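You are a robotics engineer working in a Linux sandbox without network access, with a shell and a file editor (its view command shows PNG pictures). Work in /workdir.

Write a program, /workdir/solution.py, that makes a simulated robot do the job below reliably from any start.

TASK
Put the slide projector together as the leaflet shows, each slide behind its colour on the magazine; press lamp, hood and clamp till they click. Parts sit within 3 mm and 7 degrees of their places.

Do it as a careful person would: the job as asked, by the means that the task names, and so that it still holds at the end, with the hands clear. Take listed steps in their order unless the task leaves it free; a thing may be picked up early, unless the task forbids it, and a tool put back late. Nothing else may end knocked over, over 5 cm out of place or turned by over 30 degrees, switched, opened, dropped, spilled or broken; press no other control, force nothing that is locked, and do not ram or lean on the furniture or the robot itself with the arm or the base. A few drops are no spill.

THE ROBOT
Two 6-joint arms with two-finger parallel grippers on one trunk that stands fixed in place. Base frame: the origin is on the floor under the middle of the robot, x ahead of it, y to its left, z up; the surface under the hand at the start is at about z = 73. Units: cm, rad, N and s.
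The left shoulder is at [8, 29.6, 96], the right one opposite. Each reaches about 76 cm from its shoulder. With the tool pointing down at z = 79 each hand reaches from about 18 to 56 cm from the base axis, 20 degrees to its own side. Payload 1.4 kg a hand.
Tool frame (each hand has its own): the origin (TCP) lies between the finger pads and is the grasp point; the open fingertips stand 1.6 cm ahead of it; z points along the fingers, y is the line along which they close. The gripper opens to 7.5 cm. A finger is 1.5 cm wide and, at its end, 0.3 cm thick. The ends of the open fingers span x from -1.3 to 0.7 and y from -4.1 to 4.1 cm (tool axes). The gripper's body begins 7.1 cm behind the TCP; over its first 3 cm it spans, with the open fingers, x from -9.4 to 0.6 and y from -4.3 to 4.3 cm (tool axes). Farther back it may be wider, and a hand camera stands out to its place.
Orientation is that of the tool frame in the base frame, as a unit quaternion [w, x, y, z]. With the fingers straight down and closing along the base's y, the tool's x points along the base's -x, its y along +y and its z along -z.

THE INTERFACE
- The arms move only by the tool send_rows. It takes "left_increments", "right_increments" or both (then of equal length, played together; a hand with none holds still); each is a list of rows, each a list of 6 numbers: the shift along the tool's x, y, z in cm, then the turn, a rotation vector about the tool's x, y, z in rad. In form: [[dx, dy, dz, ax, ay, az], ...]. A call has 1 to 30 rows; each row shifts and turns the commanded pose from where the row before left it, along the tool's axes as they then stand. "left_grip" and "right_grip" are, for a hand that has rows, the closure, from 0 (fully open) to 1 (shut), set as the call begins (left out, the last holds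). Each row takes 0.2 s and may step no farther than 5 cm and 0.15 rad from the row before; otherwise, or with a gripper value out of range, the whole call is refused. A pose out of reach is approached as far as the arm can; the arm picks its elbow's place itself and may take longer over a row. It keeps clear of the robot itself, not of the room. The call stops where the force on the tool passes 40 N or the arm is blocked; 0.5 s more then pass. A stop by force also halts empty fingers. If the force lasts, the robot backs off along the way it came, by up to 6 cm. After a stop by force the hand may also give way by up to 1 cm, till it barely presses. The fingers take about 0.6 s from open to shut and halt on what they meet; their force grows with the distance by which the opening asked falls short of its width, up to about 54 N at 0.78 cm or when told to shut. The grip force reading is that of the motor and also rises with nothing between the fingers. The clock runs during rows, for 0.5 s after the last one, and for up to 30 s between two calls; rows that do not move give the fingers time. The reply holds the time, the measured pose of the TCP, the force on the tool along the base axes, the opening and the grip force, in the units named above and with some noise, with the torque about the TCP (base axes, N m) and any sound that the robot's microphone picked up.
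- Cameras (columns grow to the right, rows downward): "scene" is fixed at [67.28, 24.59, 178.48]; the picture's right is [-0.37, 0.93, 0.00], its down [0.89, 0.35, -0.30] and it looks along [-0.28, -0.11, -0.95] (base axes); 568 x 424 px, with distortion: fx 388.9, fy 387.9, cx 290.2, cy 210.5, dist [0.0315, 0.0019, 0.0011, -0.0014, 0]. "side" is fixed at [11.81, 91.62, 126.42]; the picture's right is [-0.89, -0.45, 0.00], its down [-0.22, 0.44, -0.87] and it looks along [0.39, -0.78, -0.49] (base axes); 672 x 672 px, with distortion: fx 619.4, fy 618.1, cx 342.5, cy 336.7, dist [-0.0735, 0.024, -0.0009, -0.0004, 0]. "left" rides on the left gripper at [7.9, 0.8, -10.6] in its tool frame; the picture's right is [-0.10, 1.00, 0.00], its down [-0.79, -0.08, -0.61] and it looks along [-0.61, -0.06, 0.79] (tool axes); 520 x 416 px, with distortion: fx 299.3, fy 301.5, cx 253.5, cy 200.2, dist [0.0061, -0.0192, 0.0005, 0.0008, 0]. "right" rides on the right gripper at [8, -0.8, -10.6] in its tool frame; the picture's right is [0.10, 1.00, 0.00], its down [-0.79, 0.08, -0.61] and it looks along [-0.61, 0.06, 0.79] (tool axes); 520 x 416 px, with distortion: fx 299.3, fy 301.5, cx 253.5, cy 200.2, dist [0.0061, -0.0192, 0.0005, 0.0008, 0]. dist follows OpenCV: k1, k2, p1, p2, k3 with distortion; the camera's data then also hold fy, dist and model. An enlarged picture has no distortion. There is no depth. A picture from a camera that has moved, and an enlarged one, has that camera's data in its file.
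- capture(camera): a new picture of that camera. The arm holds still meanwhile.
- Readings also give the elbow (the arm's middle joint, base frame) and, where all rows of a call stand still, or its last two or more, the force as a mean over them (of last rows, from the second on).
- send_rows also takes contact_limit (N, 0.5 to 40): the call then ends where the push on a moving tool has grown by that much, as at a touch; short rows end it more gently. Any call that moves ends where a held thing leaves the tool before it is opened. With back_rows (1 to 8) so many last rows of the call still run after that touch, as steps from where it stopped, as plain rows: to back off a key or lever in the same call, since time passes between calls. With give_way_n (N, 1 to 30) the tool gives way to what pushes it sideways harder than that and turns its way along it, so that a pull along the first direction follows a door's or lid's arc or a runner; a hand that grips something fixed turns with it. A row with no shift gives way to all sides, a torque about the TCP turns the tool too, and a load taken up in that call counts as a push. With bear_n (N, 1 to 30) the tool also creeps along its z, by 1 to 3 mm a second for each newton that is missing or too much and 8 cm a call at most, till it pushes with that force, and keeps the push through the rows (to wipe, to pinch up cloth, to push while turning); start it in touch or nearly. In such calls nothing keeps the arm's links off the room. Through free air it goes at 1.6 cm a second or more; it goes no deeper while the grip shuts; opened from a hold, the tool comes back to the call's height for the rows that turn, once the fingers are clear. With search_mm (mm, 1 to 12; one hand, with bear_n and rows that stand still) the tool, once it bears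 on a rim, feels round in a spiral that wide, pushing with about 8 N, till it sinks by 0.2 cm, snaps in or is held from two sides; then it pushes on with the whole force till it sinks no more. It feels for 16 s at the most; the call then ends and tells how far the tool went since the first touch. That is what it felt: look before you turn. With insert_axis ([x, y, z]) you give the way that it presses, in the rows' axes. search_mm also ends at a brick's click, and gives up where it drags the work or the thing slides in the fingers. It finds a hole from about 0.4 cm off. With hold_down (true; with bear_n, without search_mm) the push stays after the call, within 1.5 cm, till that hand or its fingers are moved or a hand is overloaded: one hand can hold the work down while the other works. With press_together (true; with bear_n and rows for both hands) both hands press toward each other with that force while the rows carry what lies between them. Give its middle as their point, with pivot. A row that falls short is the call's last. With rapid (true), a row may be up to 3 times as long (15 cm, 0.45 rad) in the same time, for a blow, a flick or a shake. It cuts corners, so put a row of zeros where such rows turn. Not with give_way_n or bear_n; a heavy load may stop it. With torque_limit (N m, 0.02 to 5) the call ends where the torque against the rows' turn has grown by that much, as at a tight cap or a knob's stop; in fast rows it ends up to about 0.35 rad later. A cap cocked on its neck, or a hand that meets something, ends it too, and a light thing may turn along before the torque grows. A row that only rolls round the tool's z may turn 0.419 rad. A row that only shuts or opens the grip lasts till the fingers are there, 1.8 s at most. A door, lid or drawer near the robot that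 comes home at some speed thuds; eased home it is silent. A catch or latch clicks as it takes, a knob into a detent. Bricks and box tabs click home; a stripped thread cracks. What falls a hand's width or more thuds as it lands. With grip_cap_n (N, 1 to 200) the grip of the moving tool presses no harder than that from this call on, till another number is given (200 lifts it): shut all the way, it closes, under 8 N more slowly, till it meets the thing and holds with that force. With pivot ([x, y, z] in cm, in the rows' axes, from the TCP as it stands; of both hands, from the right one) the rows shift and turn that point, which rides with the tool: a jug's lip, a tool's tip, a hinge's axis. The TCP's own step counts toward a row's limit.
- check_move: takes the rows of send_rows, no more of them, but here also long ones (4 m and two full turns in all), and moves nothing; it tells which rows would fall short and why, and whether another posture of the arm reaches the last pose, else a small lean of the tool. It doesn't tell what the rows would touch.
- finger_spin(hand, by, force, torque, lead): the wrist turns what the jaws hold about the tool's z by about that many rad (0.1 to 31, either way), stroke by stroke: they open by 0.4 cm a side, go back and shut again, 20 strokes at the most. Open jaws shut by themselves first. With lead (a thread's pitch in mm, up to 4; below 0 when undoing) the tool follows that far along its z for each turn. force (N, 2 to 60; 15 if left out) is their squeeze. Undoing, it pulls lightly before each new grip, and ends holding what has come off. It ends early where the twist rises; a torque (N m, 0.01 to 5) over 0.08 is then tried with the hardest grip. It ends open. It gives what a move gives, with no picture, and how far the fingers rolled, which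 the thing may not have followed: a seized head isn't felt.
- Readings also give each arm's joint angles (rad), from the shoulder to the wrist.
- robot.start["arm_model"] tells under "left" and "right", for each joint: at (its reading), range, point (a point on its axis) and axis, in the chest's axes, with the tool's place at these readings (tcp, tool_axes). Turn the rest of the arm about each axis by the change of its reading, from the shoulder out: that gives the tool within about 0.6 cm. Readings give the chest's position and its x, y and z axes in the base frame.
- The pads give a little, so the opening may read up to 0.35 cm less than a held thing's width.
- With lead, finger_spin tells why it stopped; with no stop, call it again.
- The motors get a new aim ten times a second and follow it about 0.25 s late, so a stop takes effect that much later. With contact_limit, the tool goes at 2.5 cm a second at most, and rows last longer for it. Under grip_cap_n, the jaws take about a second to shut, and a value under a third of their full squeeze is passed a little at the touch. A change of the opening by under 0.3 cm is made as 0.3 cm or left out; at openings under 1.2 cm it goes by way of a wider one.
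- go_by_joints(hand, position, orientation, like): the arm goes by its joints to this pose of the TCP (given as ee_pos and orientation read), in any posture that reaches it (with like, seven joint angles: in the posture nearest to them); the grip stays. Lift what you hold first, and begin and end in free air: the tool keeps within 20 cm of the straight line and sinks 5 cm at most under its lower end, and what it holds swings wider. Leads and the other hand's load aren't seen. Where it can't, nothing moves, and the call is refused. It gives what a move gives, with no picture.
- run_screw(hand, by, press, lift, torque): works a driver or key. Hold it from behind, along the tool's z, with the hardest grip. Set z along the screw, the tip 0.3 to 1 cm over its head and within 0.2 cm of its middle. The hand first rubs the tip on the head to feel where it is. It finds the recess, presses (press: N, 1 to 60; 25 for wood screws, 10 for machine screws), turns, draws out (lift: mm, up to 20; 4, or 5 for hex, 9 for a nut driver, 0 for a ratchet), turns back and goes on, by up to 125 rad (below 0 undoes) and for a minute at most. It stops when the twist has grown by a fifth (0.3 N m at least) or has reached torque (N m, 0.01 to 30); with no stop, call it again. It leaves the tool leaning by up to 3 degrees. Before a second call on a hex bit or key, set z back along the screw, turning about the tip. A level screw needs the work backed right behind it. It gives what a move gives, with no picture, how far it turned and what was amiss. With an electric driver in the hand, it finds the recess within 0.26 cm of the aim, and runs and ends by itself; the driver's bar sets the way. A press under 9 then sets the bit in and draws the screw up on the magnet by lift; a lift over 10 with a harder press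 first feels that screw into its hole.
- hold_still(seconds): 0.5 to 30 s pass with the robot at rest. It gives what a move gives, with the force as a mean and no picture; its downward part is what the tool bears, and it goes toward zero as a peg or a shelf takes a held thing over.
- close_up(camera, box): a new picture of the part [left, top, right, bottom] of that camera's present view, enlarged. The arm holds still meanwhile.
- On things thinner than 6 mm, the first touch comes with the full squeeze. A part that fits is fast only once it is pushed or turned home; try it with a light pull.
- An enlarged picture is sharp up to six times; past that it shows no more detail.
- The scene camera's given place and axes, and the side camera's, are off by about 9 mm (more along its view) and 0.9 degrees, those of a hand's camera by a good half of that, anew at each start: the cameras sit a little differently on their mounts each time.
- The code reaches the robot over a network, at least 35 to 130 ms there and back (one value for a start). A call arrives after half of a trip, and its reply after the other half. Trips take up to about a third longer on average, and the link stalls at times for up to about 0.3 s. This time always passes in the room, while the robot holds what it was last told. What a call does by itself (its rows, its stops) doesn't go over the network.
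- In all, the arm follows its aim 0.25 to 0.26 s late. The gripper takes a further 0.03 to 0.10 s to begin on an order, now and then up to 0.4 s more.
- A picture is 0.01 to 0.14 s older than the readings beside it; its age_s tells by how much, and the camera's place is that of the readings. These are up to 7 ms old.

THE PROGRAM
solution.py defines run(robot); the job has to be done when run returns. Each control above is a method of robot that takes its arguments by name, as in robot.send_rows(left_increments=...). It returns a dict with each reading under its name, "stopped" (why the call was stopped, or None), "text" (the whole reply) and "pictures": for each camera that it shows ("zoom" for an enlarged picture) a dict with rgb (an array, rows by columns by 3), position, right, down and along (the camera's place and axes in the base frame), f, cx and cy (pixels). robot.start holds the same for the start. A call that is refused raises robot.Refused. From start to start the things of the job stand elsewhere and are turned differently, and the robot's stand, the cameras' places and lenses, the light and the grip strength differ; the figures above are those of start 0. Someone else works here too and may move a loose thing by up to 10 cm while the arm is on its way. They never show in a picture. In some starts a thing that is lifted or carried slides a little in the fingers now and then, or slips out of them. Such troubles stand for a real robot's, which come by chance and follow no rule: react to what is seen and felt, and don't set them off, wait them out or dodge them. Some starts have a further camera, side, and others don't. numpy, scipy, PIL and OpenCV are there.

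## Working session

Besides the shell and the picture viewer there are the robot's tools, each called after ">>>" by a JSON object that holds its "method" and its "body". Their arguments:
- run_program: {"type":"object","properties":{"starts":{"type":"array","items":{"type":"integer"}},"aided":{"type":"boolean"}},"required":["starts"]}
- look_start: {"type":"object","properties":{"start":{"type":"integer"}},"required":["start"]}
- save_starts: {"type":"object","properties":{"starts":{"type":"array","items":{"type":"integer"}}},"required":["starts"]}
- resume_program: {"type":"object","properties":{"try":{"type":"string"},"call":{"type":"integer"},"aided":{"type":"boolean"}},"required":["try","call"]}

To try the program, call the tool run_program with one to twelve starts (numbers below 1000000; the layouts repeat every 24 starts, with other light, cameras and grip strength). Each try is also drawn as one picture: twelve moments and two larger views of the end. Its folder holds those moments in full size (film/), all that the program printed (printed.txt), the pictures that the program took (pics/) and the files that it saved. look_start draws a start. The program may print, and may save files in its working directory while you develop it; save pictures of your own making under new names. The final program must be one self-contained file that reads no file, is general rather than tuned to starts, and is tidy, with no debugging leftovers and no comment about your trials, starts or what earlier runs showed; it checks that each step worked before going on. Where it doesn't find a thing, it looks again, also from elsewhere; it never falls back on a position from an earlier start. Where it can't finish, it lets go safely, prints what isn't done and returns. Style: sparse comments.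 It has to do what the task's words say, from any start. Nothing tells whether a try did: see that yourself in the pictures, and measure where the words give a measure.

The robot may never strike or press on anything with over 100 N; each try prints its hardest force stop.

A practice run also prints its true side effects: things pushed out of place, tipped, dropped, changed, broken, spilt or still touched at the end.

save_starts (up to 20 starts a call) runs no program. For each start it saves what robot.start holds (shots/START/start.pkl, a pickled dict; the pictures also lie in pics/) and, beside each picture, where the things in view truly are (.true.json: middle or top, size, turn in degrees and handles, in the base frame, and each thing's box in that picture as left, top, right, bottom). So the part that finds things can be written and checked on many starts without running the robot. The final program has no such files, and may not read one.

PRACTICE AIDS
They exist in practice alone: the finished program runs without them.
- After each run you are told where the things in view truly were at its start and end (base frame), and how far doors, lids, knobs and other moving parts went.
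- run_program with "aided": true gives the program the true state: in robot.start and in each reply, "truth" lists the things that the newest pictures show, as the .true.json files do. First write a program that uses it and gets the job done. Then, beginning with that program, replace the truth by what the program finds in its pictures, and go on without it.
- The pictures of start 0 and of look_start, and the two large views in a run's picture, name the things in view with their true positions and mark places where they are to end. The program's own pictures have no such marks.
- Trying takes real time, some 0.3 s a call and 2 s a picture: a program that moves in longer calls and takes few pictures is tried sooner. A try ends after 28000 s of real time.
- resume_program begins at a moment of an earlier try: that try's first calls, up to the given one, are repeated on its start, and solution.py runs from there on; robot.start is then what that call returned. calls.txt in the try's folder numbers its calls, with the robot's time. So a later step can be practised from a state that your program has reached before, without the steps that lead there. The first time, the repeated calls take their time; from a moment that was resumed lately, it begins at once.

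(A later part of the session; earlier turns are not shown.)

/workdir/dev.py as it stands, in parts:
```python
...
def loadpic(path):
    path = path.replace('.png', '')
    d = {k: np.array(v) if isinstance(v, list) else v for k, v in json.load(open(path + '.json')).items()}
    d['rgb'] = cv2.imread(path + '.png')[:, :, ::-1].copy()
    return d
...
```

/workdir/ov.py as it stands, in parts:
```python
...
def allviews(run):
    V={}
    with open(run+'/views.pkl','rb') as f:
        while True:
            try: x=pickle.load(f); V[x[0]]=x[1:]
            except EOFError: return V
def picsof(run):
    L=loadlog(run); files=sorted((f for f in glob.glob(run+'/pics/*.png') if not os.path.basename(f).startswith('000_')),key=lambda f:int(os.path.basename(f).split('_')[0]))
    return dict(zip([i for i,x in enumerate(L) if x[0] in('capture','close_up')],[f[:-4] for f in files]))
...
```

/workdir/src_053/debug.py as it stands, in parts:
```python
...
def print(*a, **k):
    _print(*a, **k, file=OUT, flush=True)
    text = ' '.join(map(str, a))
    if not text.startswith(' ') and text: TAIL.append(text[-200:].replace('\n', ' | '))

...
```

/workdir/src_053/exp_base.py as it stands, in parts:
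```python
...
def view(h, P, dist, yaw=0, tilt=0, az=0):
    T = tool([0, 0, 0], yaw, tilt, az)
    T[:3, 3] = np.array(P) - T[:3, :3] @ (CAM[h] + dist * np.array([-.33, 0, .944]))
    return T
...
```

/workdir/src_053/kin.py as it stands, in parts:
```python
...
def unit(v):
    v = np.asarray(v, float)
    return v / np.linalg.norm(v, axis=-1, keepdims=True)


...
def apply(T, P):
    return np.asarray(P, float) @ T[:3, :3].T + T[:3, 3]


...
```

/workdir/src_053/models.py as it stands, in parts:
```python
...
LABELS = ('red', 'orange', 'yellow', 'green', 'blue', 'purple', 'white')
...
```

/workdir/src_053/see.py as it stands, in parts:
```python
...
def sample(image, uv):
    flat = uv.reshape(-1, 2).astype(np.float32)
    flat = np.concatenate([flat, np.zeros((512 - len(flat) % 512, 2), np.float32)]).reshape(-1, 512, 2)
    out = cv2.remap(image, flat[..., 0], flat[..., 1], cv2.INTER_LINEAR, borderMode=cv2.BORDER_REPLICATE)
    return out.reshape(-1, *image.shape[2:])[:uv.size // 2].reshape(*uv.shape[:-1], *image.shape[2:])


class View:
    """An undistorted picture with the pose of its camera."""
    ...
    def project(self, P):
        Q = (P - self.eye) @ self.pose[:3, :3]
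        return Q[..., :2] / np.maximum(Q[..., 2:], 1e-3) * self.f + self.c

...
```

View /workdir/v/a.png

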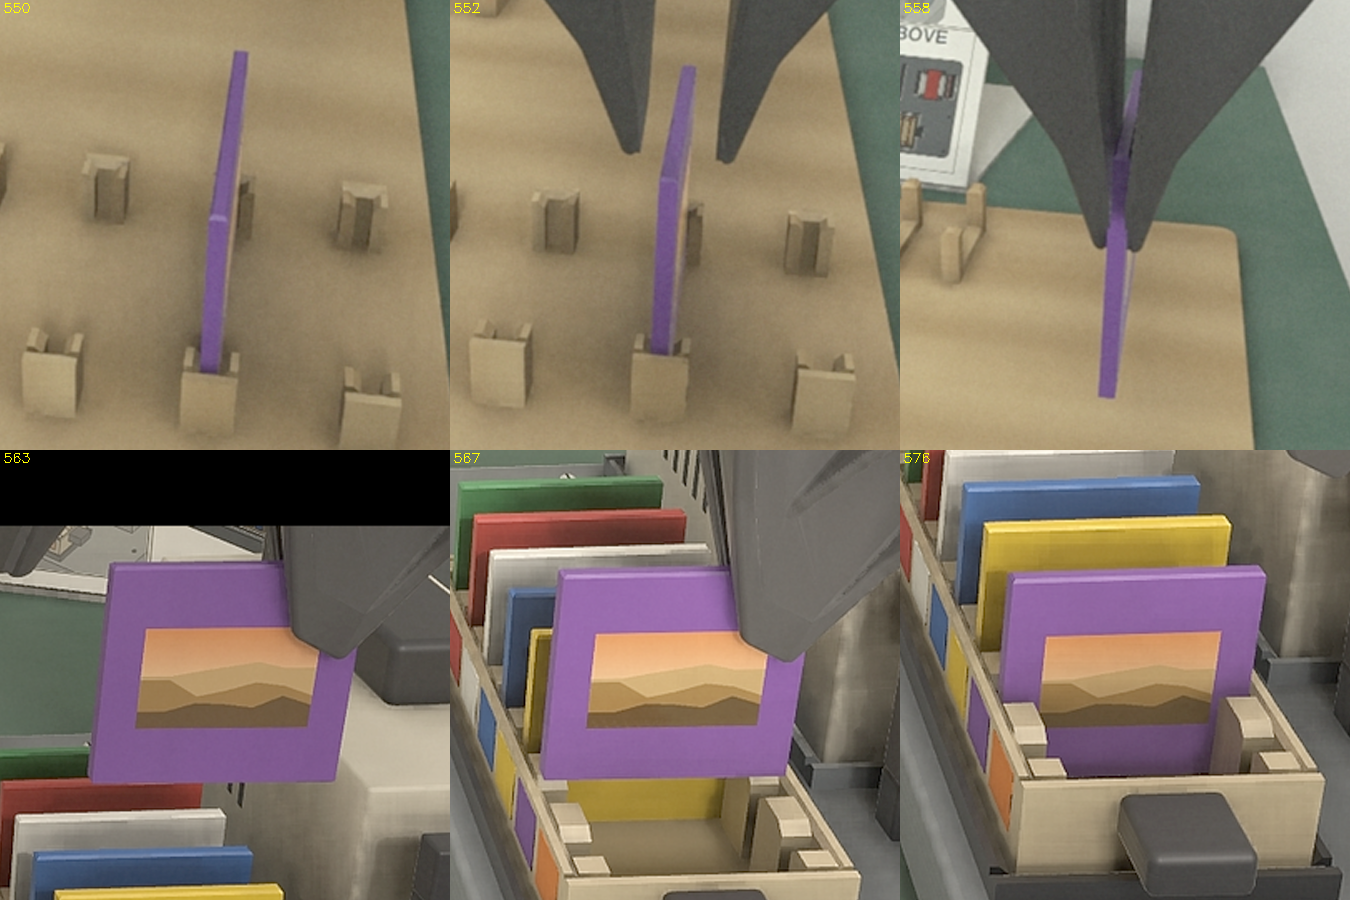

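```bash
cd /workdir; grep -n "LABELS\|ALIKE\|alike\|SAME" src/find.py src/world.py src/plan.py src/act.py src/job.py | cut -c1-200; ls runs | head -20; ls runs/001* runs/002* 2>/dev/null | head -30
```

```text
src/find.py:49:    'condenser': PLATE_RESTS, 'filter': PLATE_RESTS, **{c: [R @ rot(EX, spin) for R in PLATE_RESTS for spin in (0, np.pi / 2)] for c in LABELS}}
src/world.py:377:        colours = lambda T: np.array([[survey.agreement(MODELS[c], holder(T, x)) for c in LABELS] for x, _ in SLIDE_HOLDERS])
src/world.py:390:            held += [(LABELS[c], holder(T, SLIDE_HOLDERS[h][0]), 'slide tray', 0.15) for h, c in zip(*linear_sum_assignment(-colours(T)))]
src/world.py:413:        for name in ('leaflet', 'hood', 'magazine', 'lens', 'clamp', 'lamp', 'condenser 1', 'condenser 2', 'mirror', 'filter', *LABELS):
src/plan.py:131:    **{c: plate_grasps(0.3, 1.65, 1.5) for c in LABELS},
src/plan.py:148:ALIKE = {'lamp': spins(EZ, 36), 'lens': spins(EX, 36), 'mirror': spins(EX, 4), 'filter': SQUARE, 'condenser': SQUARE, 'clamp': spins(EZ, 2),
src/plan.py:149:         'hood': [np.eye(4)], 'magazine': [np.eye(4)], **{c: [a @ b for a in spins(EX, 2) for b in spins(EZ, 2)] for c in LABELS}}
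src/plan.py:152:          'condenser': [*spins(EX, 4), *spins(EY, 4)[1::2]], 'clamp': spins(EY, 4), **{c: spins(EY, 4)[1::2] for c in ('mirror', 'filter', *LABELS)}}
src/plan.py:234:    poses = [lying(thing) @ S for S in (ALIKE[thing.kind] if thing.kind in ROUND else [np.eye(4)])]
src/job.py:321:        poses = [holder.pose @ seat.pose @ S for S in ALIKE[thing.kind]]
src/job.py:322:        if thing.kind in ('mirror', 'filter', *LABELS):
src/job.py:323:            extra = [0.5 * (S[0, 0] < 0) + 3 * (S[2, 2] < 0.5) * (thing.pose[2, 2] > 0.9) for S in ALIKE[thing.kind]]
src/job.py:377:        angle = min(apart(thing.pose, goal @ S)[1] for S in ALIKE[thing.kind])
src/job.py:471:        magazine, costs = self.world['magazine'], np.zeros((len(SLIDE_SLOTS), len(LABELS)))
src/job.py:473:        expected = np.array([SHADES[PAINTS[c]] - SHADES[PAINTS['beige']] for c in LABELS])
src/job.py:495:        self.seats |= {LABELS[c]: Seat('magazine', (SLIDE_SLOTS[k], 0, 2.875), (2.7,)) for k, c in zip(slots, colours)}
src/job.py:540:        left = [name for name in (*SEATS, *LABELS) if name not in job.done]
003_start0
004_start0
005_start0
006_start0
007_start15
008_start2
009_start0
009_start1
009_start10
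009_start11
009_start2
009_start3
009_start4
009_start5
009_start6
009_start7
009_start8
009_start9
010_start12
010_start13
```

```bash
cd /workdir; cat src/job.py
```

```text
class Seat:
    """Where a part belongs on its holder, the heights at which to stop and look, where to press it and how much it may be rocked."""

    def __init__(self, holder, place, stops, catch=None, rock=0.27):
        self.holder, self.pose, self.stops, self.catch, self.rock = holder, shift(place), stops, catch, rock


def plate_seat(slot_name):
    return Seat('projector', (SLOTS[slot_name][0], AXIS_Y, AXIS_Z), (2.5,))


SEATS = {
    'lamp': Seat('projector', (SOCKET_X, AXIS_Y, DECK), (1.9,), catch=(0, 0, 6.0)),
    'mirror': plate_seat('mirror'), 'condenser 1': plate_seat('rear'), 'condenser 2': plate_seat('front'), 'filter': plate_seat('filter'),
    'hood': Seat('projector', (HOOD_X, AXIS_Y, DECK), (6.6, 1.2), catch=(0, 0, 8.56)),
    'lens': Seat('projector', (CRADLE_X + LENS_OFFSET, AXIS_Y, AXIS_Z), (2.4,)),
    'clamp': Seat('projector', (CRADLE_X, AXIS_Y, 5.32), (2.6,), catch=(0, 0, 3.68), rock=0.11),
    'magazine': Seat('projector', (*WELL, DECK), (1.2,))}
UNDER_HOOD = list(SEATS)[:5]
WEIGHTS = {'hood': 1.3, 'lens': 1.0, 'magazine': 0.5, 'lamp': 0.3}
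PRESSES = [(6, 0), (11, 0), (15, 0), (19, 0.2), (22, 0.2), (22, 0.5), (26, 0.2), (26, 0.5), (22, 0.75), (22, 1), (30, 0.2), (30, 0.75)]
GRIP, TRIES = 30, 22
SEARCH = [*[(0, 0)] * 3, *circle(0.13, n=4)[[0, 2, 1, 3]], (0, 0), *circle(0.25, n=6)[[1, 4, 2, 5, 0, 3]]]


class Hands(Body):
    """Takes parts, sets them in and presses them home."""

    def __init__(self, robot):
        super().__init__(robot)
        self.failed, self.vain, self.heeded, self.shoves, self.firm, self.eyed = [], [], set(), 0, True, None

    def post_witness(self, worker, point, poses, line, shunned=()):
        """Sets the other hand where its camera sees a point along some line; returns that arm if it could."""
        arm, world = self.other(worker), self.world
        busy = np.array([worker.skeleton(q) for q in [worker.q, *worker.solve(np.array(poses))[0]]])
        scene = [(finger_model(round(worker.opening, 2)), poses[-1]), *world.scene([self.load(worker)])]
        targets = point + np.array(list(product((-1.5, 1.5), (-1.5, 1.5), (0, 1.5))))
        way = lambda eye: unit((point - eye) * [1, 1, 0])

        def cost(eye, T):
            path = np.linspace(arm.solve(T)[0], arm.q, 5, False)
            near = gap(arm.skeleton(path[0]), busy)
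            if near < 15 or any(gap(arm.skeleton(q), busy[0]) < 14 for q in path[1:]):
                return np.inf
            hidden, aslant = self.hidden(eye, targets, [(finger_model(7.5), T), *scene]), 1 - (way(eye) @ unit(line * [1, 1, 0])) ** 2
            return 3 * hidden + 2 * aslant + 0.3 * max(19 - near, 0) + 0.5 * (apart(T, arm.pose)[0] > 12) + sum(3 * (way(eye) @ way(e)) ** 6 for e in shunned)

        T, least = self.vantage(arm, point, (28, 38, 50), (40, 55), cost, (0, 0.5, -0.5))
        if self.sees(arm, point) and cost(arm.camera.pose[:3, 3], arm.pose) < least + 0.3:
            return arm
        return arm if self.visit(arm, T, least, 0) else None

    def heed(self, thing):
        """Raises, once for each, if the last view missed some large thing other than this one."""
        for other in set(self.world.missed) - self.heeded - {thing}:
            self.heeded.add(other)
            raise Missed(other)

    def heed_jump(self, thing, before):
        """Raises, once, if a long part has just been seen far from where it was, so that it is sought as a whole."""
        if thing.kind in LONG and thing not in self.heeded and apart(thing.pose, before)[0] > 1.2:
            self.heeded.add(thing)
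            raise Missed(thing)

    def approach(self, thing, plan):
        """Brings a hand over a thing and plans again on what it sees there, shunning grasps that have failed."""
        grasps = grasps_of(thing.kind)
        bias = np.zeros((2, len(grasps.poses)))
        for name, a, T in self.failed:
            bias[a] += 1.5 * (name == thing.name) * (np.abs(grasps.poses - T)[:, :3] < [0.4, 0.4, 0.4, 1.0]).all((1, 2))
        move = plan(bias)
        if self.eyed == (self.arms[move.a], self.world.looks) and np.isfinite(move.cost):
            return move
        for _ in range(3):
            arm, before = self.arms[move.a] if np.isfinite(move.cost) else None, thing.pose
            if arm:
                bias[move.a, move.g] -= 0.5
                self.hover(thing, move)
            if not any(f.good or (f.fair and (n or thing.parent)) for n, f in enumerate(islice(self.views_of(thing), 2))):
                raise Lost(thing)
            self.heed_jump(thing, before)
            move = plan(bias)
            if np.isfinite(move.cost) and self.arms[move.a] is arm:
                return move
            if not np.isfinite(move.cost) and not arm:
                break
        raise Trouble(f'there is no way to take the {thing.name}')

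    def hover(self, thing, move):
        """Brings a hand to the top of its way down to a grasp; returns that way."""
        arm, (T, opening) = self.arms[move.a], move.first.tool(move.a, move.g)
        way = self.clear_above(arm, raised(T, BACK_OFF * way_out(T)), opening)[::-1]
        self.failed.append((thing.name, move.a, move.first.grasps.poses[move.g]))
        distance, angle = apart(arm.pose, way[0])
        if distance > 2 or angle > 0.15:
            self.travel(arm, way[0], max(opening, 4.0))
        self.failed.pop()
        return way

    def close_on(self, thing, move, force):
        """Goes down on a thing and shuts the fingers; returns the tool's pose in the thing's frame."""
        arm, station = self.arms[move.a], move.first
        (T, opening), width = station.tool(move.a, move.g), station.grasps.widths[move.g]
        way, skew, before = way_out(T), station.skews[station.best[move.a, move.g]], thing.pose
        down = self.hover(thing, move)
        self.failed.append((thing.name, move.a, station.grasps.poses[move.g]))
        self.move(arm, [*down, raised(T, 2.8 * way)], steady=True, opening=opening)
        result = self.inspect(arm, thing)
        if result.count > 60 and result.support < 0.25:
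            raise Lost(thing)
        self.heed(thing)
        self.heed_jump(thing, before)
        change = thing.pose @ inv(before)
        if thing.kind in ROUND:
            change = shift(thing.centre) @ frame(Rot.align_vectors(*[P[:3, :3] @ ROUND[thing.kind] for P in (thing.pose, before)])[0].as_matrix()) @ shift(-apply(before, thing.model.centre))
        if apart(change @ T, T)[0] > 1.2:
            self.eyed = arm, self.world.looks
            raise Shifted(f'the {thing.name} has moved')
        T = change @ T
        self.move(arm, [raised(T, 2.2 * way), T], 0.4, steady=True, lag=0.6)
        if apart(arm.pose, T)[0] > 0.22:
            self.move(arm, [T], steady=True, lag=0.6)
        if apart(arm.pose, T)[0] > 0.45:
            raise Trouble(f'the fingers met something at the {thing.name}')
        if (apply(T, HULL)[:, 2] - self.world.level(T[:3, 3])).min() < 0.15:
            self.feel(arm, raised(T, -0.3 * EZ))
        self.grip(arm, 0, grip_cap_n=force)
        for _ in range(3):
            if skew and arm.opening > width + 0.1:
                self.grip(arm, min(arm.opening + 0.6, 7.5))
                self.grip(arm, 0)
        if not -0.5 < arm.opening - width < (0.04 if thing.parent and width < 1 else min(0.3 + 2 * abs(skew), 1.5)) or arm.opening < 0.5 * width:
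            self.grip(arm, min(max(opening, arm.opening + 0.6), 7.5))
            raise Trouble(f'the fingers did not close on the {thing.name}')
        self.failed.pop()
        off = inv(arm.pose) @ T
        return station.grasps.poses[move.g] @ inv(shift(off[0, 3], 0, off[2, 3]) @ turn(EY, rotvec(off)[1]))

    def pick(self, thing, move):
        """Takes and lifts a part; tells whether it lies square in the fingers."""
        arm, skew = self.arms[move.a], move.first.skews[move.first.best[move.a, move.g]]
        grasp, holder = self.close_on(thing, move, GRIP), thing.parent
        self.world.taken_from[thing.name] = thing.pose
        pose, excess = arm.pose @ inv(grasp), max(arm.opening + 0.05 - move.first.grasps.widths[move.g], 0)
        tips, rest = apply(arm.pose, [0, 0, 0.7]), np.clip(excess / 2.2, 0, abs(skew))
        pose = shift(tips) @ turn(EZ, -np.sign(skew) * rest) @ shift(-tips) @ pose
        cov = both(arm.pose) @ spread([0.1, 0.03, 0.1], [1.2, 2, 1.2]) @ both(arm.pose).T + spread([0.3, 0.3, 0.1], [2, 2, 2 + 30 * rest]) * bool(skew)
        self.world.put(thing.name, pose, carry(tips, pose[:3, 3]) @ cov @ carry(tips, pose[:3, 3]).T, arm)
        arm.width, arm.aim, start = arm.opening, bent(arm, arm.aim, -WEIGHTS.get(thing.kind, 0) * EZ), arm.pose
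        self.move(arm, [raised(start, 2.2 * EZ)], 0.8)
        if holder and holder not in self.heeded:
            if self.world.measure(self.look(arm, thing.centre, 9), arm.camera, holder).false:
                self.heeded.add(holder)
                self.move(arm, [start], 0.4)
                self.open_and_leave(arm, thing, holder)
                raise Trouble(f'the {thing.name} takes the {holder.name} along')
        self.move(arm, self.clear_above(arm, arm.pose, arm.opening))
        return excess < 0.3

    def shove(self, thing, stroke):
        """Pushes or draws a part along with the fingertips, till they slide off it at the most; it then has to be found anew."""
        arm, (T, opening), last = self.arms[stroke.a], stroke.first.tool(stroke.a, 0), unit(stroke.way[-1] - stroke.way[-2])
        self.move(arm, [*self.hover(thing, stroke), raised(T, 0.8 * bool(stroke.force) * EZ)], steady=True, opening=opening)
        for way in stroke.way:
            self.send(arm, paced([arm.aim, pushing(arm, raised(T, way), stroke.force * (0.4 * way.any() * last - EZ))], 0.45))
            if arm.pose[2, 3] < T[2, 3] - 0.9:
                break
        self.relax(arm)
        thing.local, T = stroke.second.pose, raised(arm.pose, (T[2, 3] + 1 - arm.pose[2, 3]) * EZ if stroke.force else -1.5 * last)
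        self.move(arm, [T, *self.clear_above(arm, arm.true(within_reach(arm, raised(T, 4 * EZ))), opening)], 0.8)
        self.world.forget(thing)

    def set_in(self, arm, thing, move, slack):
        """Lowers a held part into a station under the eye of both cameras, feeling about if it meets a rim."""
        world, station, holder = self.world, move.second, move.second.holder
        pose = station.poses[station.best[move.a, move.g]]
        relative = inv(holder.pose) @ pose if holder else pose
        target = lambda: holder.pose @ relative if holder else relative
        tool = lambda height, aside=(0, 0): raised(target(), [*aside, height]) @ inv(thing.local)
        height = lambda: thing.pose[2, 3] - target()[2, 3]
        stage = self.clear_above(arm, tool(station.stops[0] + 1), arm.opening)
        self.travel(arm, stage[-1])
        post = lambda *shunned: self.post_witness(arm, apply(target(), thing.model.centre) + station.stops[-1] * EZ, stage[::-1] + [tool(0)], tool(0)[:3, 1], shunned)
        witness = post()

        def watch():
            since = world.looks
            unseen = lambda: holder and max(t.seen for t in (holder, *world.riders(holder.parent or holder))) <= since
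            for eye in (arm, witness) if witness else (arm,):
                self.inspect(eye, thing, (thing.centre + apply(target(), thing.model.centre)) / 2)
                if eye is arm:
                    self.heed(thing)
            if not witness or unseen():
                self.inspect_from_above(thing)
            if unseen():
                self.firm &= holder not in self.heeded
                self.heeded.add(holder)
                raise Missed(holder)
            if clearance(tool(0.2), hand_at(arm.opening), TIGHT - 0.2, world.scene([thing]))[0] < 0 or arm.solve(tool(0))[1] < 0:
                raise Shifted(f'the {thing.name} has slid in the fingers')
            if not holder and clearance(raised(target(), 0.7 * EZ), thing.model.skin(0.8), 0.25, world.scene([thing]))[0] < 0:
                raise Shifted(f'the place for the {thing.name} is no longer free')

        def sink(rim, floor, aside):
            step = np.clip(arm.read[2, 3] - pushing(arm, arm.pose, -4 * EZ)[2, 3], 0.9, 1.5)
            while True:
                self.feel(arm, tool(max(rim - step, floor - 0.5), aside))
                if floor + slack < height() > rim - step + 0.4:
                    self.bear(arm, tool(height(), aside), 5.0)
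                if height() < floor + slack or height() > rim - 0.25:
                    return height() < floor + slack
                rim = height()

        watch()
        self.move(arm, self.clear_above(arm, tool(station.stops[0] + 1), arm.opening)[::-1], 2.0)
        for stop, floor in zip(station.stops, [*station.stops[1:], 0]):
            for n, aside in enumerate(SEARCH if holder else SEARCH[:1]):
                self.move(arm, [raised(arm.pose, max(stop - height(), 0) * EZ), tool(stop, aside)], 0.8, steady=True)
                if n in (2, 7):
                    world.filter.loosen(thing, world.upset(thing))
                    watch()
                    witness = post(self.other(arm).camera.pose[:3, 3])
                watch()
                for _ in range(3):
                    if np.linalg.norm((thing.pose @ inv(thing.local) - tool(stop, aside))[:2, 3]) > (0.09 if holder else 0.3):
                        self.move(arm, [tool(stop, aside)], steady=True)
                if sink(stop - 0.5, floor, aside) or not holder:
                    break
            else:
                raise Misfit(f'the {thing.name} does not go in')
        return target()

    def open_and_leave(self, arm, thing=None, holder=None):
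        arm.aim = bent(arm, arm.aim, WEIGHTS.get(thing and thing.kind, 0) * EZ)
        self.relax(arm)
        self.grip(arm, min(arm.opening + 0.1 + 2 * DROP_GAP, 7.5))
        if thing:
            lever = carry(thing.centre, thing.pose[:3, 3])
            self.world.hand_over(thing, holder, lever @ spread(0.1, 2) @ lever.T)
        T = raised(arm.pose, BACK_OFF * way_out(arm.pose))
        self.feel(arm, raised(arm.pose, 1.8 * way_out(arm.pose)))
        self.move(arm, self.clear_above(arm, T, arm.opening))

    def press(self, thing, seat):
        """Presses a part home with shut fingertips, harder and harder and against the way that it leans; tells whether it clicked."""
        world, clicks = self.world, self.clicks
        point = lambda: apply(world[seat.holder].pose @ seat.pose, seat.catch)
        lean = lambda: apply(thing.pose, seat.catch) - point()
        T = np.array([on_tips(np.zeros(3), [heading(arm, point())], np.arange(0, 53, 7.5), range(-105, 106, 15)) for arm in self.arms])
        cost = np.array([ease(arm, raised(P, point()), 3) + 2 * np.arccos(-0.999 * P[:, 2, 2]) + 0.01 * gap(arm.pose[:3, 3], point()) for arm, P in zip(self.arms, T)])
        cost[clearance(raised(T, point() + 0.3 * EZ), hand_at(0), ROOM, world.scene([thing])).reshape(2, -1) <= 0] = np.inf
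        if not np.isfinite(cost.min()):
            raise Trouble(f'there is no way to press the {thing.name}')
        a, k = cheapest(cost + sum(0.8 * (np.abs(T - tried).max((2, 3)) < 0.5) for tried in self.vain))
        arm, tips, slant, push = self.arms[a], inv(T[a, k])[:3, 3], np.zeros(3), np.zeros(3)
        tool = lambda height: raised(T[a, k], point() + lean() * [0.5, 0.5, 1] - T[a, k, :3, 2] * [0.5, 0.5, 0] + height * EZ)
        self.vain.append(T[a, k])
        self.travel(arm, self.clear_above(arm, tool(2), 3.0)[-1], 3.0)
        witness = self.post_witness(arm, point(), [tool(0)], world[seat.holder].pose[:3, 1])
        self.inspect(arm, thing)
        self.move(arm, [tool(2), tool(0.7)], steady=True, opening=0)
        self.inspect(arm, thing)
        self.move(arm, [tool(0.6)], steady=True)
        with suppress(Trouble):
            self.feel(arm, tool(0))
            for force, share in PRESSES:
                wanting = np.clip(push + arm.force, -5, 5) * [0.35, 0.35, 0.8] * push.any()
                aim, push = bent(arm, arm.aim, force * (slant - EZ) - push + wanting, tips), force * (slant - EZ)
                ring = [bent(arm, aim, way, tips) for way in lift(circle(force * share * seat.rock, n=12), 0)]
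                aims = paced([arm.aim, aim, *ring, ring[0], aim], 0.5)
                self.send(arm, aims + shaken(arm, [aim] * 5, [1.2, 1.2, 1.2, 0.8, 0]))
                world.filter.loosen(thing, spread([0.02, 0.02, 0.1], [2.5, 2.5, 0]))
                if self.clicks > clicks or arm.force[2] > 35 or np.linalg.norm((apply(arm.pose, tips) - point())[:2]) > 1.1:
                    break
                if witness and self.inspect(witness, thing).fair:
                    slant = np.clip(slant - 0.25 * lean() * [1, 1, 0], -0.25, 0.25)
        self.relax(arm)
        self.move(arm, [raised(arm.pose, EZ), *self.clear_above(arm, tool(3), 3.0)], opening=3.0)
        return self.clicks > clicks

    def withdraw(self, arm):
        """Takes a hand up and out of whatever it is near."""
        with suppress(Trouble):
            if self.room(arm, [arm.pose], arm.opening)[0] < SAFE:
                way = 2.5 * EZ if self.load(arm) else BACK_OFF * way_out(arm.pose)
                self.relax(arm)
                self.move(arm, self.clear_above(arm, arm.true(within_reach(arm, raised(arm.pose, way))), arm.opening), 0.8)


class Job(Hands):
    """Works through the leaflet's steps, checking each."""

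    def __init__(self, robot):
        super().__init__(robot)
        self.seats, self.done, self.clicked, self.pulls = dict(SEATS), set(), set(), 0

    def survey(self):
        self.world.take_stock(self.overview(), self.done)

    def keep_bearings(self, doubtful):
        """Learns an arm's errors anew if in doubt, or when its camera keeps seeing large things where they should not be."""
        for arm in self.arms:
            if (doubtful or arm.camera.surprises > 2.8) and not self.load(arm):
                self.survey()
                self.get_bearings(arm)

    def locate(self, name):
        world = self.world
        if name not in world.things:
            self.survey()
        if name not in world.things and not self.search(name, lift(np.array(list(product((34, 50, 66), range(-40, 61, 20)))), TOP)):
            raise Stuck(f'the {name} is nowhere to be seen')
        return world[name]

    def goal(self, thing):
        seat = self.seats[thing.name]
        holder = self.world[seat.holder]
        poses = [holder.pose @ seat.pose @ S for S in ALIKE[thing.kind]]
        if thing.kind in ('mirror', 'filter', *LABELS):
            extra = [0.5 * (S[0, 0] < 0) + 3 * (S[2, 2] < 0.5) * (thing.pose[2, 2] > 0.9) for S in ALIKE[thing.kind]]
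        else:
            extra = [0.1 * apart(T, thing.pose)[1] for T in poses]
        return Station(thing.kind, poses, DROP_GAP, extra, holder, seat.stops)

    def bring_near(self, hardness):
        """Pulls the projector by its gate to where the hands can work on it."""
        world, projector = self.world, self.world['projector']
        step = plan_pull(world, self.done, hardness) if self.pulls < 4 or np.isinf(hardness()) else None
        if step is None:
            return
        self.pulls += 1
        end = projector.pose[:3, 3] + step
        move = self.approach(projector, lambda bias: plan_haul(world, step, bias))
        if np.linalg.norm(projector.pose[:3, 3] + step - end) > 1:
            return
        arm = self.arms[move.a]
        self.close_on(projector, move, 50)
        # Pulled off its middle, the projector turns in the fingers; the wrist turns against that.
        start, force = arm.pose, 10.0
        way = np.array([*step, 0, 0, -0.004 * np.cross(start[:3, 3] - projector.centre, step)[2]])
        with suppress(Trouble):
            self.send(arm, paced([arm.aim, *[pushing(arm, moved(start, s * way), force * unit(step)) for s in np.linspace(0, 1, 6)]], 0.7))
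            while (rest := (step - (arm.pose - start)[:3, 3]) @ unit(step)) > 0.8 and force < 32 and -arm.force @ unit(step) < 22:
                force += np.clip(2.5 * rest, 1.5, 5)
                self.send(arm, paced([arm.aim, pushing(arm, moved(start, way), force * unit(step))], 0.7))
        projector.local, slipped = raised(projector.pose, (arm.pose - start)[:3, 3] * [1, 1, 0]), arm.opening < 0.4
        world.filter.loosen(projector, spread([0.6, 0.6, 0], [0, 0, 4]))
        self.open_and_leave(arm)
        if slipped or sum(f.good for f in islice(self.views_of(projector), 2)) < 2:
            self.survey()

    def deliver(self, thing):
        """Takes a held part to its seat, or to a rest from which it can be taken better."""
        self.inspect(thing.parent, thing)
        arm, seat, goal = thing.parent, self.seats[thing.name], self.goal(thing)
        move = plan_place(self.world, thing, goal, self.firm)
        if not np.isfinite(move.cost):
            raise Stuck(f'there is no way to put the {thing.name} down')
        clicks = self.clicks
        pose = self.set_in(arm, thing, move, 0.7 if seat.catch and move.second is goal else 0.3)
        self.open_and_leave(arm, thing, move.second.holder)
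        if move.second.holder:
            lever = carry(apply(pose, thing.model.centre), pose[:3, 3])
            play = spread([0.06, 0.06, 0.2 if seat.catch else 0.06], 1.5) if move.second is goal else spread([0.2, 0.2, 0.06], 5)
            self.world.put(thing.name, pose, lever @ play @ lever.T, move.second.holder)
        if self.clicks > clicks and move.second is goal:
            self.clicked.add(thing.name)

    def misfit(self, thing):
        """How far a part is from its seat: sideways and in height in cm, and in angle."""
        seat = self.seats[thing.name]
        goal = self.world[seat.holder].pose @ seat.pose
        off = thing.centre - apply(goal, thing.model.centre)
        angle = min(apart(thing.pose, goal @ S)[1] for S in ALIKE[thing.kind])
        if thing.kind in ROUND:
            angle = np.arccos(np.clip((thing.pose[:3, :3] @ ROUND[thing.kind]) @ goal[:3, :3] @ ROUND[thing.kind], -1, 1))
        return np.array([np.linalg.norm(off[:2]), abs(off[2]), np.degrees(angle)])

    def in_seat(self, thing, proud=0.0):
        """Looks at a part until two views show it in its seat, or all the views there are have been tried."""
        within = lambda: (self.misfit(thing) < [0.3, 0.3 + proud, 1.8 if proud and thing.kind == 'hood' else 7]).all()
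        if self.misfit(thing)[0] > 1.0:
            return False
        votes = 0
        for n, result in enumerate(self.views_of(thing)):
            votes += int(result.fair) - int(result.false)
            if votes >= 2 - (n > 1) and within():
                return True
        if votes < 1:
            raise Lost(thing)
        return within()

    def secure(self, thing):
        """Tells whether a part sits as it should, pressing it home if it has a catch."""
        seat = self.seats[thing.name]
        for _ in range(2):
            if seat.catch and thing.name not in self.clicked:
                if not self.in_seat(thing, 0.6):
                    return False
                if self.press(thing, seat):
                    self.clicked.add(thing.name)
        return (not seat.catch or thing.name in self.clicked) and self.in_seat(thing)

    def advance(self, name):
        """One step toward seating a part; true once it has been seen in its seat."""
        thing = self.locate(name)
        if not isinstance(thing.parent, Arm):
            if self.secure(thing):
                if not thing.parent:
                    self.world.hand_over(thing, self.world[self.seats[name].holder], BLUR)
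                return True
            for load in filter(None, map(self.load, self.arms)):
                self.firm = False
                self.deliver(load)
            plan = lambda bias: plan_pick(self.world, thing, self.goal(thing), bias, self.shoves)
            self.bring_near(lambda: plan(0).cost)
            move = self.approach(thing, plan)
            if isinstance(move, Stroke):
                self.shoves += 1
                return self.shove(thing, move)
            self.clicked.discard(name)
            self.firm = self.pick(thing, move)
        self.deliver(thing)
        return False

    def attempt(self, step, doubtful=False):
        """Takes a step and recovers from what goes wrong; tells whether the step reported success."""
        try:
            self.keep_bearings(doubtful)
            return step()
        except Trouble as trouble:
            print(trouble)
            self.recover(trouble)
            return False

    def fit_parts(self):
        """Fits, in the leaflet's order, each part that has not been seen in its seat or has been missed there since."""
        tries = Counter()
        while name := next((name for name in self.seats if name not in self.done), None):
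            if not tries[name]:
                self.vain, self.heeded, self.shoves = [], set(), 0
            tries[name] += 1
            if tries[name] > TRIES:
                raise Stuck(f'the {name} could not be fitted')
            if tries[name] % 5 == 0:
                self.done.discard(self.seats[name].holder)
            if self.attempt(lambda: self.advance(name), tries[name] % 8 == 0):
                self.done.add(name)

    def recover(self, trouble):
        for arm in self.arms:
            self.withdraw(arm)
        if isinstance(trouble, Missed):
            self.done.discard(trouble.thing.name)
        if isinstance(trouble, Lost) and (thing := trouble.thing).name != 'projector':
            self.world.forget(thing)
            with suppress(Trouble):
                if thing.parent or self.world.on_deck(thing.centre) or not self.search(thing.name):
                    self.world.refuted.append((thing.name, thing.centre))
        elif isinstance(trouble, (Misfit, NoWay)) and any(map(self.load, self.arms)):
            self.firm = False
        elif not isinstance(trouble, Shifted):
            with suppress(Trouble):
                self.survey()

    def read_labels(self, strict):
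        """Gives each slide the slot behind the label of its colour; if strict, doubts the magazine's place unless all colours are there."""
        magazine, costs = self.world['magazine'], np.zeros((len(SLIDE_SLOTS), len(LABELS)))
        spots = lambda xs, z: apply(magazine.pose, [[(x + d, -2.85, z + d) for d in (-0.2, 0, 0.2)] for x in xs])
        expected = np.array([SHADES[PAINTS[c]] - SHADES[PAINTS['beige']] for c in LABELS])
        eyes, read = [], np.zeros(len(SLIDE_SLOTS), bool)
        for _ in range(4):
            labels, scene = spots(SLIDE_SLOTS, 1.6), self.world.scene()
            cost = lambda eye, T: 4 * (unit(eye - labels[3, 1]) @ magazine.pose[:3, 1]) + 4 * self.hidden(eye, labels[:, 1], scene) + sum(gap(eye, e) < 10 for e in eyes)
            if not (arm := self.go_and_see(labels[3, 1], (22, 32, 45), (35, 50, 60), cost)):
                continue
            view = self.look(arm, labels[3, 1], 8)
            eyes.append(view.eye)
            if self.world.observe(view, arm.camera, magazine).good:
                colour = lambda P: np.median(shades(sample(view.rgb, view.project(P))), -2)
                seen = colour(spots(SLIDE_SLOTS, 1.6)) - colour(apply(magazine.pose, [(x, -2.85, 1.6) for x in SLIDE_SLOTS[1:] - 0.75]))
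                clear = np.array([not self.hidden(view.eye, P, self.world.scene(hands=True)) for P in spots(SLIDE_SLOTS, 1.6)])
                costs += clear[:, None] * np.linalg.norm((seen[:, None] - expected) * [0.5, 1, 1], axis=2)
                read |= clear
            slots, colours = linear_sum_assignment(costs)
            if read.all() and (colours == costs.argmin(1)).all():
                break
        if read.sum() < len(read) - 1:
            raise Trouble('the labels are not all in sight')
        if strict and (colours != costs.argmin(1))[read].any():
            raise Lost(magazine)
        self.seats |= {LABELS[c]: Seat('magazine', (SLIDE_SLOTS[k], 0, 2.875), (2.7,)) for k, c in zip(slots, colours)}
        return True

    def assemble(self):
        self.locate('projector')
        for arm in self.arms:
            with suppress(Trouble):
                self.get_bearings(arm)
        for strict in (True, False, False, False):
            self.fit_parts()
            if self.attempt(lambda: self.read_labels(strict)):
                break
        else:
            raise Stuck('the labels cannot be read')
        self.fit_parts()
        for name in list(self.seats)[len(UNDER_HOOD):]:
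            self.done.remove(name)
            self.fit_parts()

    def finish(self):
        """Puts down whatever is still held and takes the hands away."""
        for arm in self.arms:
            if thing := self.load(arm):
                with suppress(Trouble):
                    move = plan_rest(self.world, thing)
                    if np.isfinite(move.cost):
                        self.set_in(arm, thing, move, 0.3)
                with suppress(Trouble):
                    drop = apply(thing.pose, thing.model.points)[:, 2].min() - self.world.level(thing.centre)
                    self.move(arm, [raised(arm.pose, -max(drop, 0.1) * EZ)], 0.5, contact_limit=8)
                with suppress(Trouble):
                    self.open_and_leave(arm, thing)
            self.withdraw(arm)
            with suppress(Trouble):
                self.park(arm)


def run(robot):
    job = Job(robot)
    try:
        job.assemble()
    except (Stuck, Trouble) as reason:
        print(reason)
    finally:
        job.finish()
        left = [name for name in (*SEATS, *LABELS) if name not in job.done]
        print('Not done: ' + ', '.join(left) if left else 'The projector is put together.')
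```

```bash
cd /workdir; ls runs/003_start0/pics runs/004_start0/pics runs/005_start0/pics| head -60; ls runs | grep -v "^0[1-9]" 
```

```text
runs/003_start0/pics:
001_zoom.png
003_left.png
003_start0
004_start0
005_start0
006_start0
007_start15
008_start2
009_start0
009_start1
009_start10
009_start11
009_start2
009_start3
009_start4
009_start5
009_start6
009_start7
009_start8
009_start9ls: cannot access 'runs/004_start0/pics': No such file or directory
ls: cannot access 'runs/005_start0/pics': No such file or directory
```

View /workdir/runs/003_start0/pics/001_zoom.png

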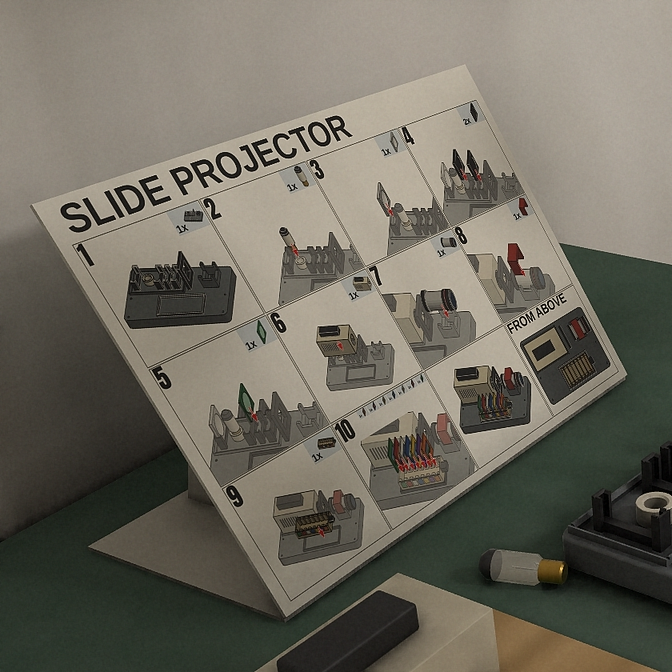

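```bash
cd /workdir; ls pics | head -40; ls runs/006_start0/pics runs/007_start15/pics | head -40; cat e1.py | head -40
```

```text
def run(robot):
    x = X(robot); h = 'left'
    x.go(h, tool([34, 26, 88])); x.show(h, 'go')
    print(x.r['text'])
    for i in range(3):
        x.rows(h, [[0] * 6]); x.show(h, 'zero')
    for ax in range(3):
        for st in (.05, -.05, .2, -.2):
            for i in range(5 if abs(st) < .1 else 3):
                row = [0.] * 6; row[ax] = st
                x.rows(h, [row]); x.show(h, f'ax{ax} {st}')
    for g in (0, .3, .6, .8, .9, .95, 1):
        x.rows(h, [[0] * 6], grip=g); x.show(h, f'grip {g}')
        if g in (0, .6, 1):
            x.cap(h); x.robot.close_up(camera=h, box=[130, 80, 390, 288])
    x.go(h, tool([34, 26, 76.5])); x.show(h, 'low')
    for i in range(14):
        x.rows(h, [[0, 0, .3, 0, 0, 0], [0] * 6, [0] * 6]); x.show(h, 'press')
    print(x.r['text'])
    x.rows(h, [[0, 0, -3, 0, 0, 0]]); x.show(h, 'up')
    x.rows(h, [[0, 0, .5, 0, 0, 0]] * 10, contact_limit=4); x.show(h, 'touch'); print(x.r['text'])
    x.rows(h, [[0] * 6] * 10, bear_n=20); x.show(h, 'bear'); print(x.r['text'])
    x.rows(h, [[0] * 6] * 3); x.show(h, 'after')
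    x.rows(h, [[0, 0, -3, 0, 0, 0]] * 3); x.show(h, 'up')ls: cannot access 'runs/006_start0/pics': No such file or directory
ls: cannot access 'runs/007_start15/pics': No such file or directory
```

```bash
cd /workdir; export OMP_NUM_THREADS=1 OPENBLAS_NUM_THREADS=1; cat ov.py; cat > t70.py <<'E'
# t70.py RUN... : rectified faces of each slide (best view of each face)
from ov import *
rows=[]
for run in sys.argv[1:]:
    V=allviews(run); P=picsof(run); best={}
    for n,(pose,things,arms) in V.items():
        if n not in P: continue
        for c in LABELS:
            if c not in things: continue
            T=things[c]
            if T[2,3]<80.5: continue
            d=pose[:3,3]-T[:3,3]; s=unit(d)@T[:3,0]
            k=(c,s>0)
            if abs(s)>best.get(k,(0,))[0]: best[k]=(abs(s),n)
    for side in (True,False):
        if not any((c,side) in best and best[c,side][0]>0.3 for c in LABELS): continue
        row=[]
        for c in LABELS:
            im=np.zeros((160,160,3),np.uint8)
            if (c,side) in best and best[c,side][0]>0.3:
                n=best[c,side][1]; pose,things,arms=V[n]; view=View(loadpic(P[n]),pose)
                g=np.linspace(-2.8,2.8,160); Y,Z=np.meshgrid(g,-g)
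                pts=np.stack([0*Y+(0.16 if side else -0.16),Y,Z],-1)
                im=sample(view.rgb,view.project(apply(things[c],pts))).astype(np.uint8)
            row.append(im)
        rows.append(np.hstack(row)); print(run,side)
cv2.imwrite('v/a.png',np.vstack(rows)[...,::-1])
E
python t70.py runs/053_start215 runs/053_start216 runs/053_start222 runs/053_start219
```

```text
# ov.py RUN cols n... : overlays of believed poses on the pictures taken at calls n  ->  v/a.png
from lib import *
def allviews(run):
    V={}
    with open(run+'/views.pkl','rb') as f:
        while True:
            try: x=pickle.load(f); V[x[0]]=x[1:]
            except EOFError: return V
def picsof(run):
    L=loadlog(run); files=sorted((f for f in glob.glob(run+'/pics/*.png') if not os.path.basename(f).startswith('000_')),key=lambda f:int(os.path.basename(f).split('_')[0]))
    return dict(zip([i for i,x in enumerate(L) if x[0] in('capture','close_up')],[f[:-4] for f in files]))
if __name__=='__main__':
    run=sys.argv[1]; V=allviews(run); P=picsof(run); ims=[]; S=float(os.environ.get('S',1.2))
    for n in map(int,sys.argv[3:]):
        if n not in P: print('no pic',n); continue
        pose,things,arms=V[n]; view=View(loadpic(P[n]),pose)
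        items=[(MODELS[k.rstrip(' 12')],T) for k,T in things.items() if k!='leaflet']
        if os.environ.get('RAW'): items=[]
        ims.append(draw(view,items,[(finger_model(round(o,2)),T) for T,o in arms],S,flip=True,spacing=4,label=str(n)))
    cv2.imwrite('v/a.png',tile(ims,int(sys.argv[2])))
runs/053_start215 True
runs/053_start215 False
runs/053_start216 True
runs/053_start216 False
runs/053_start222 True
runs/053_start222 False
runs/053_start219 True
runs/053_start219 False
```

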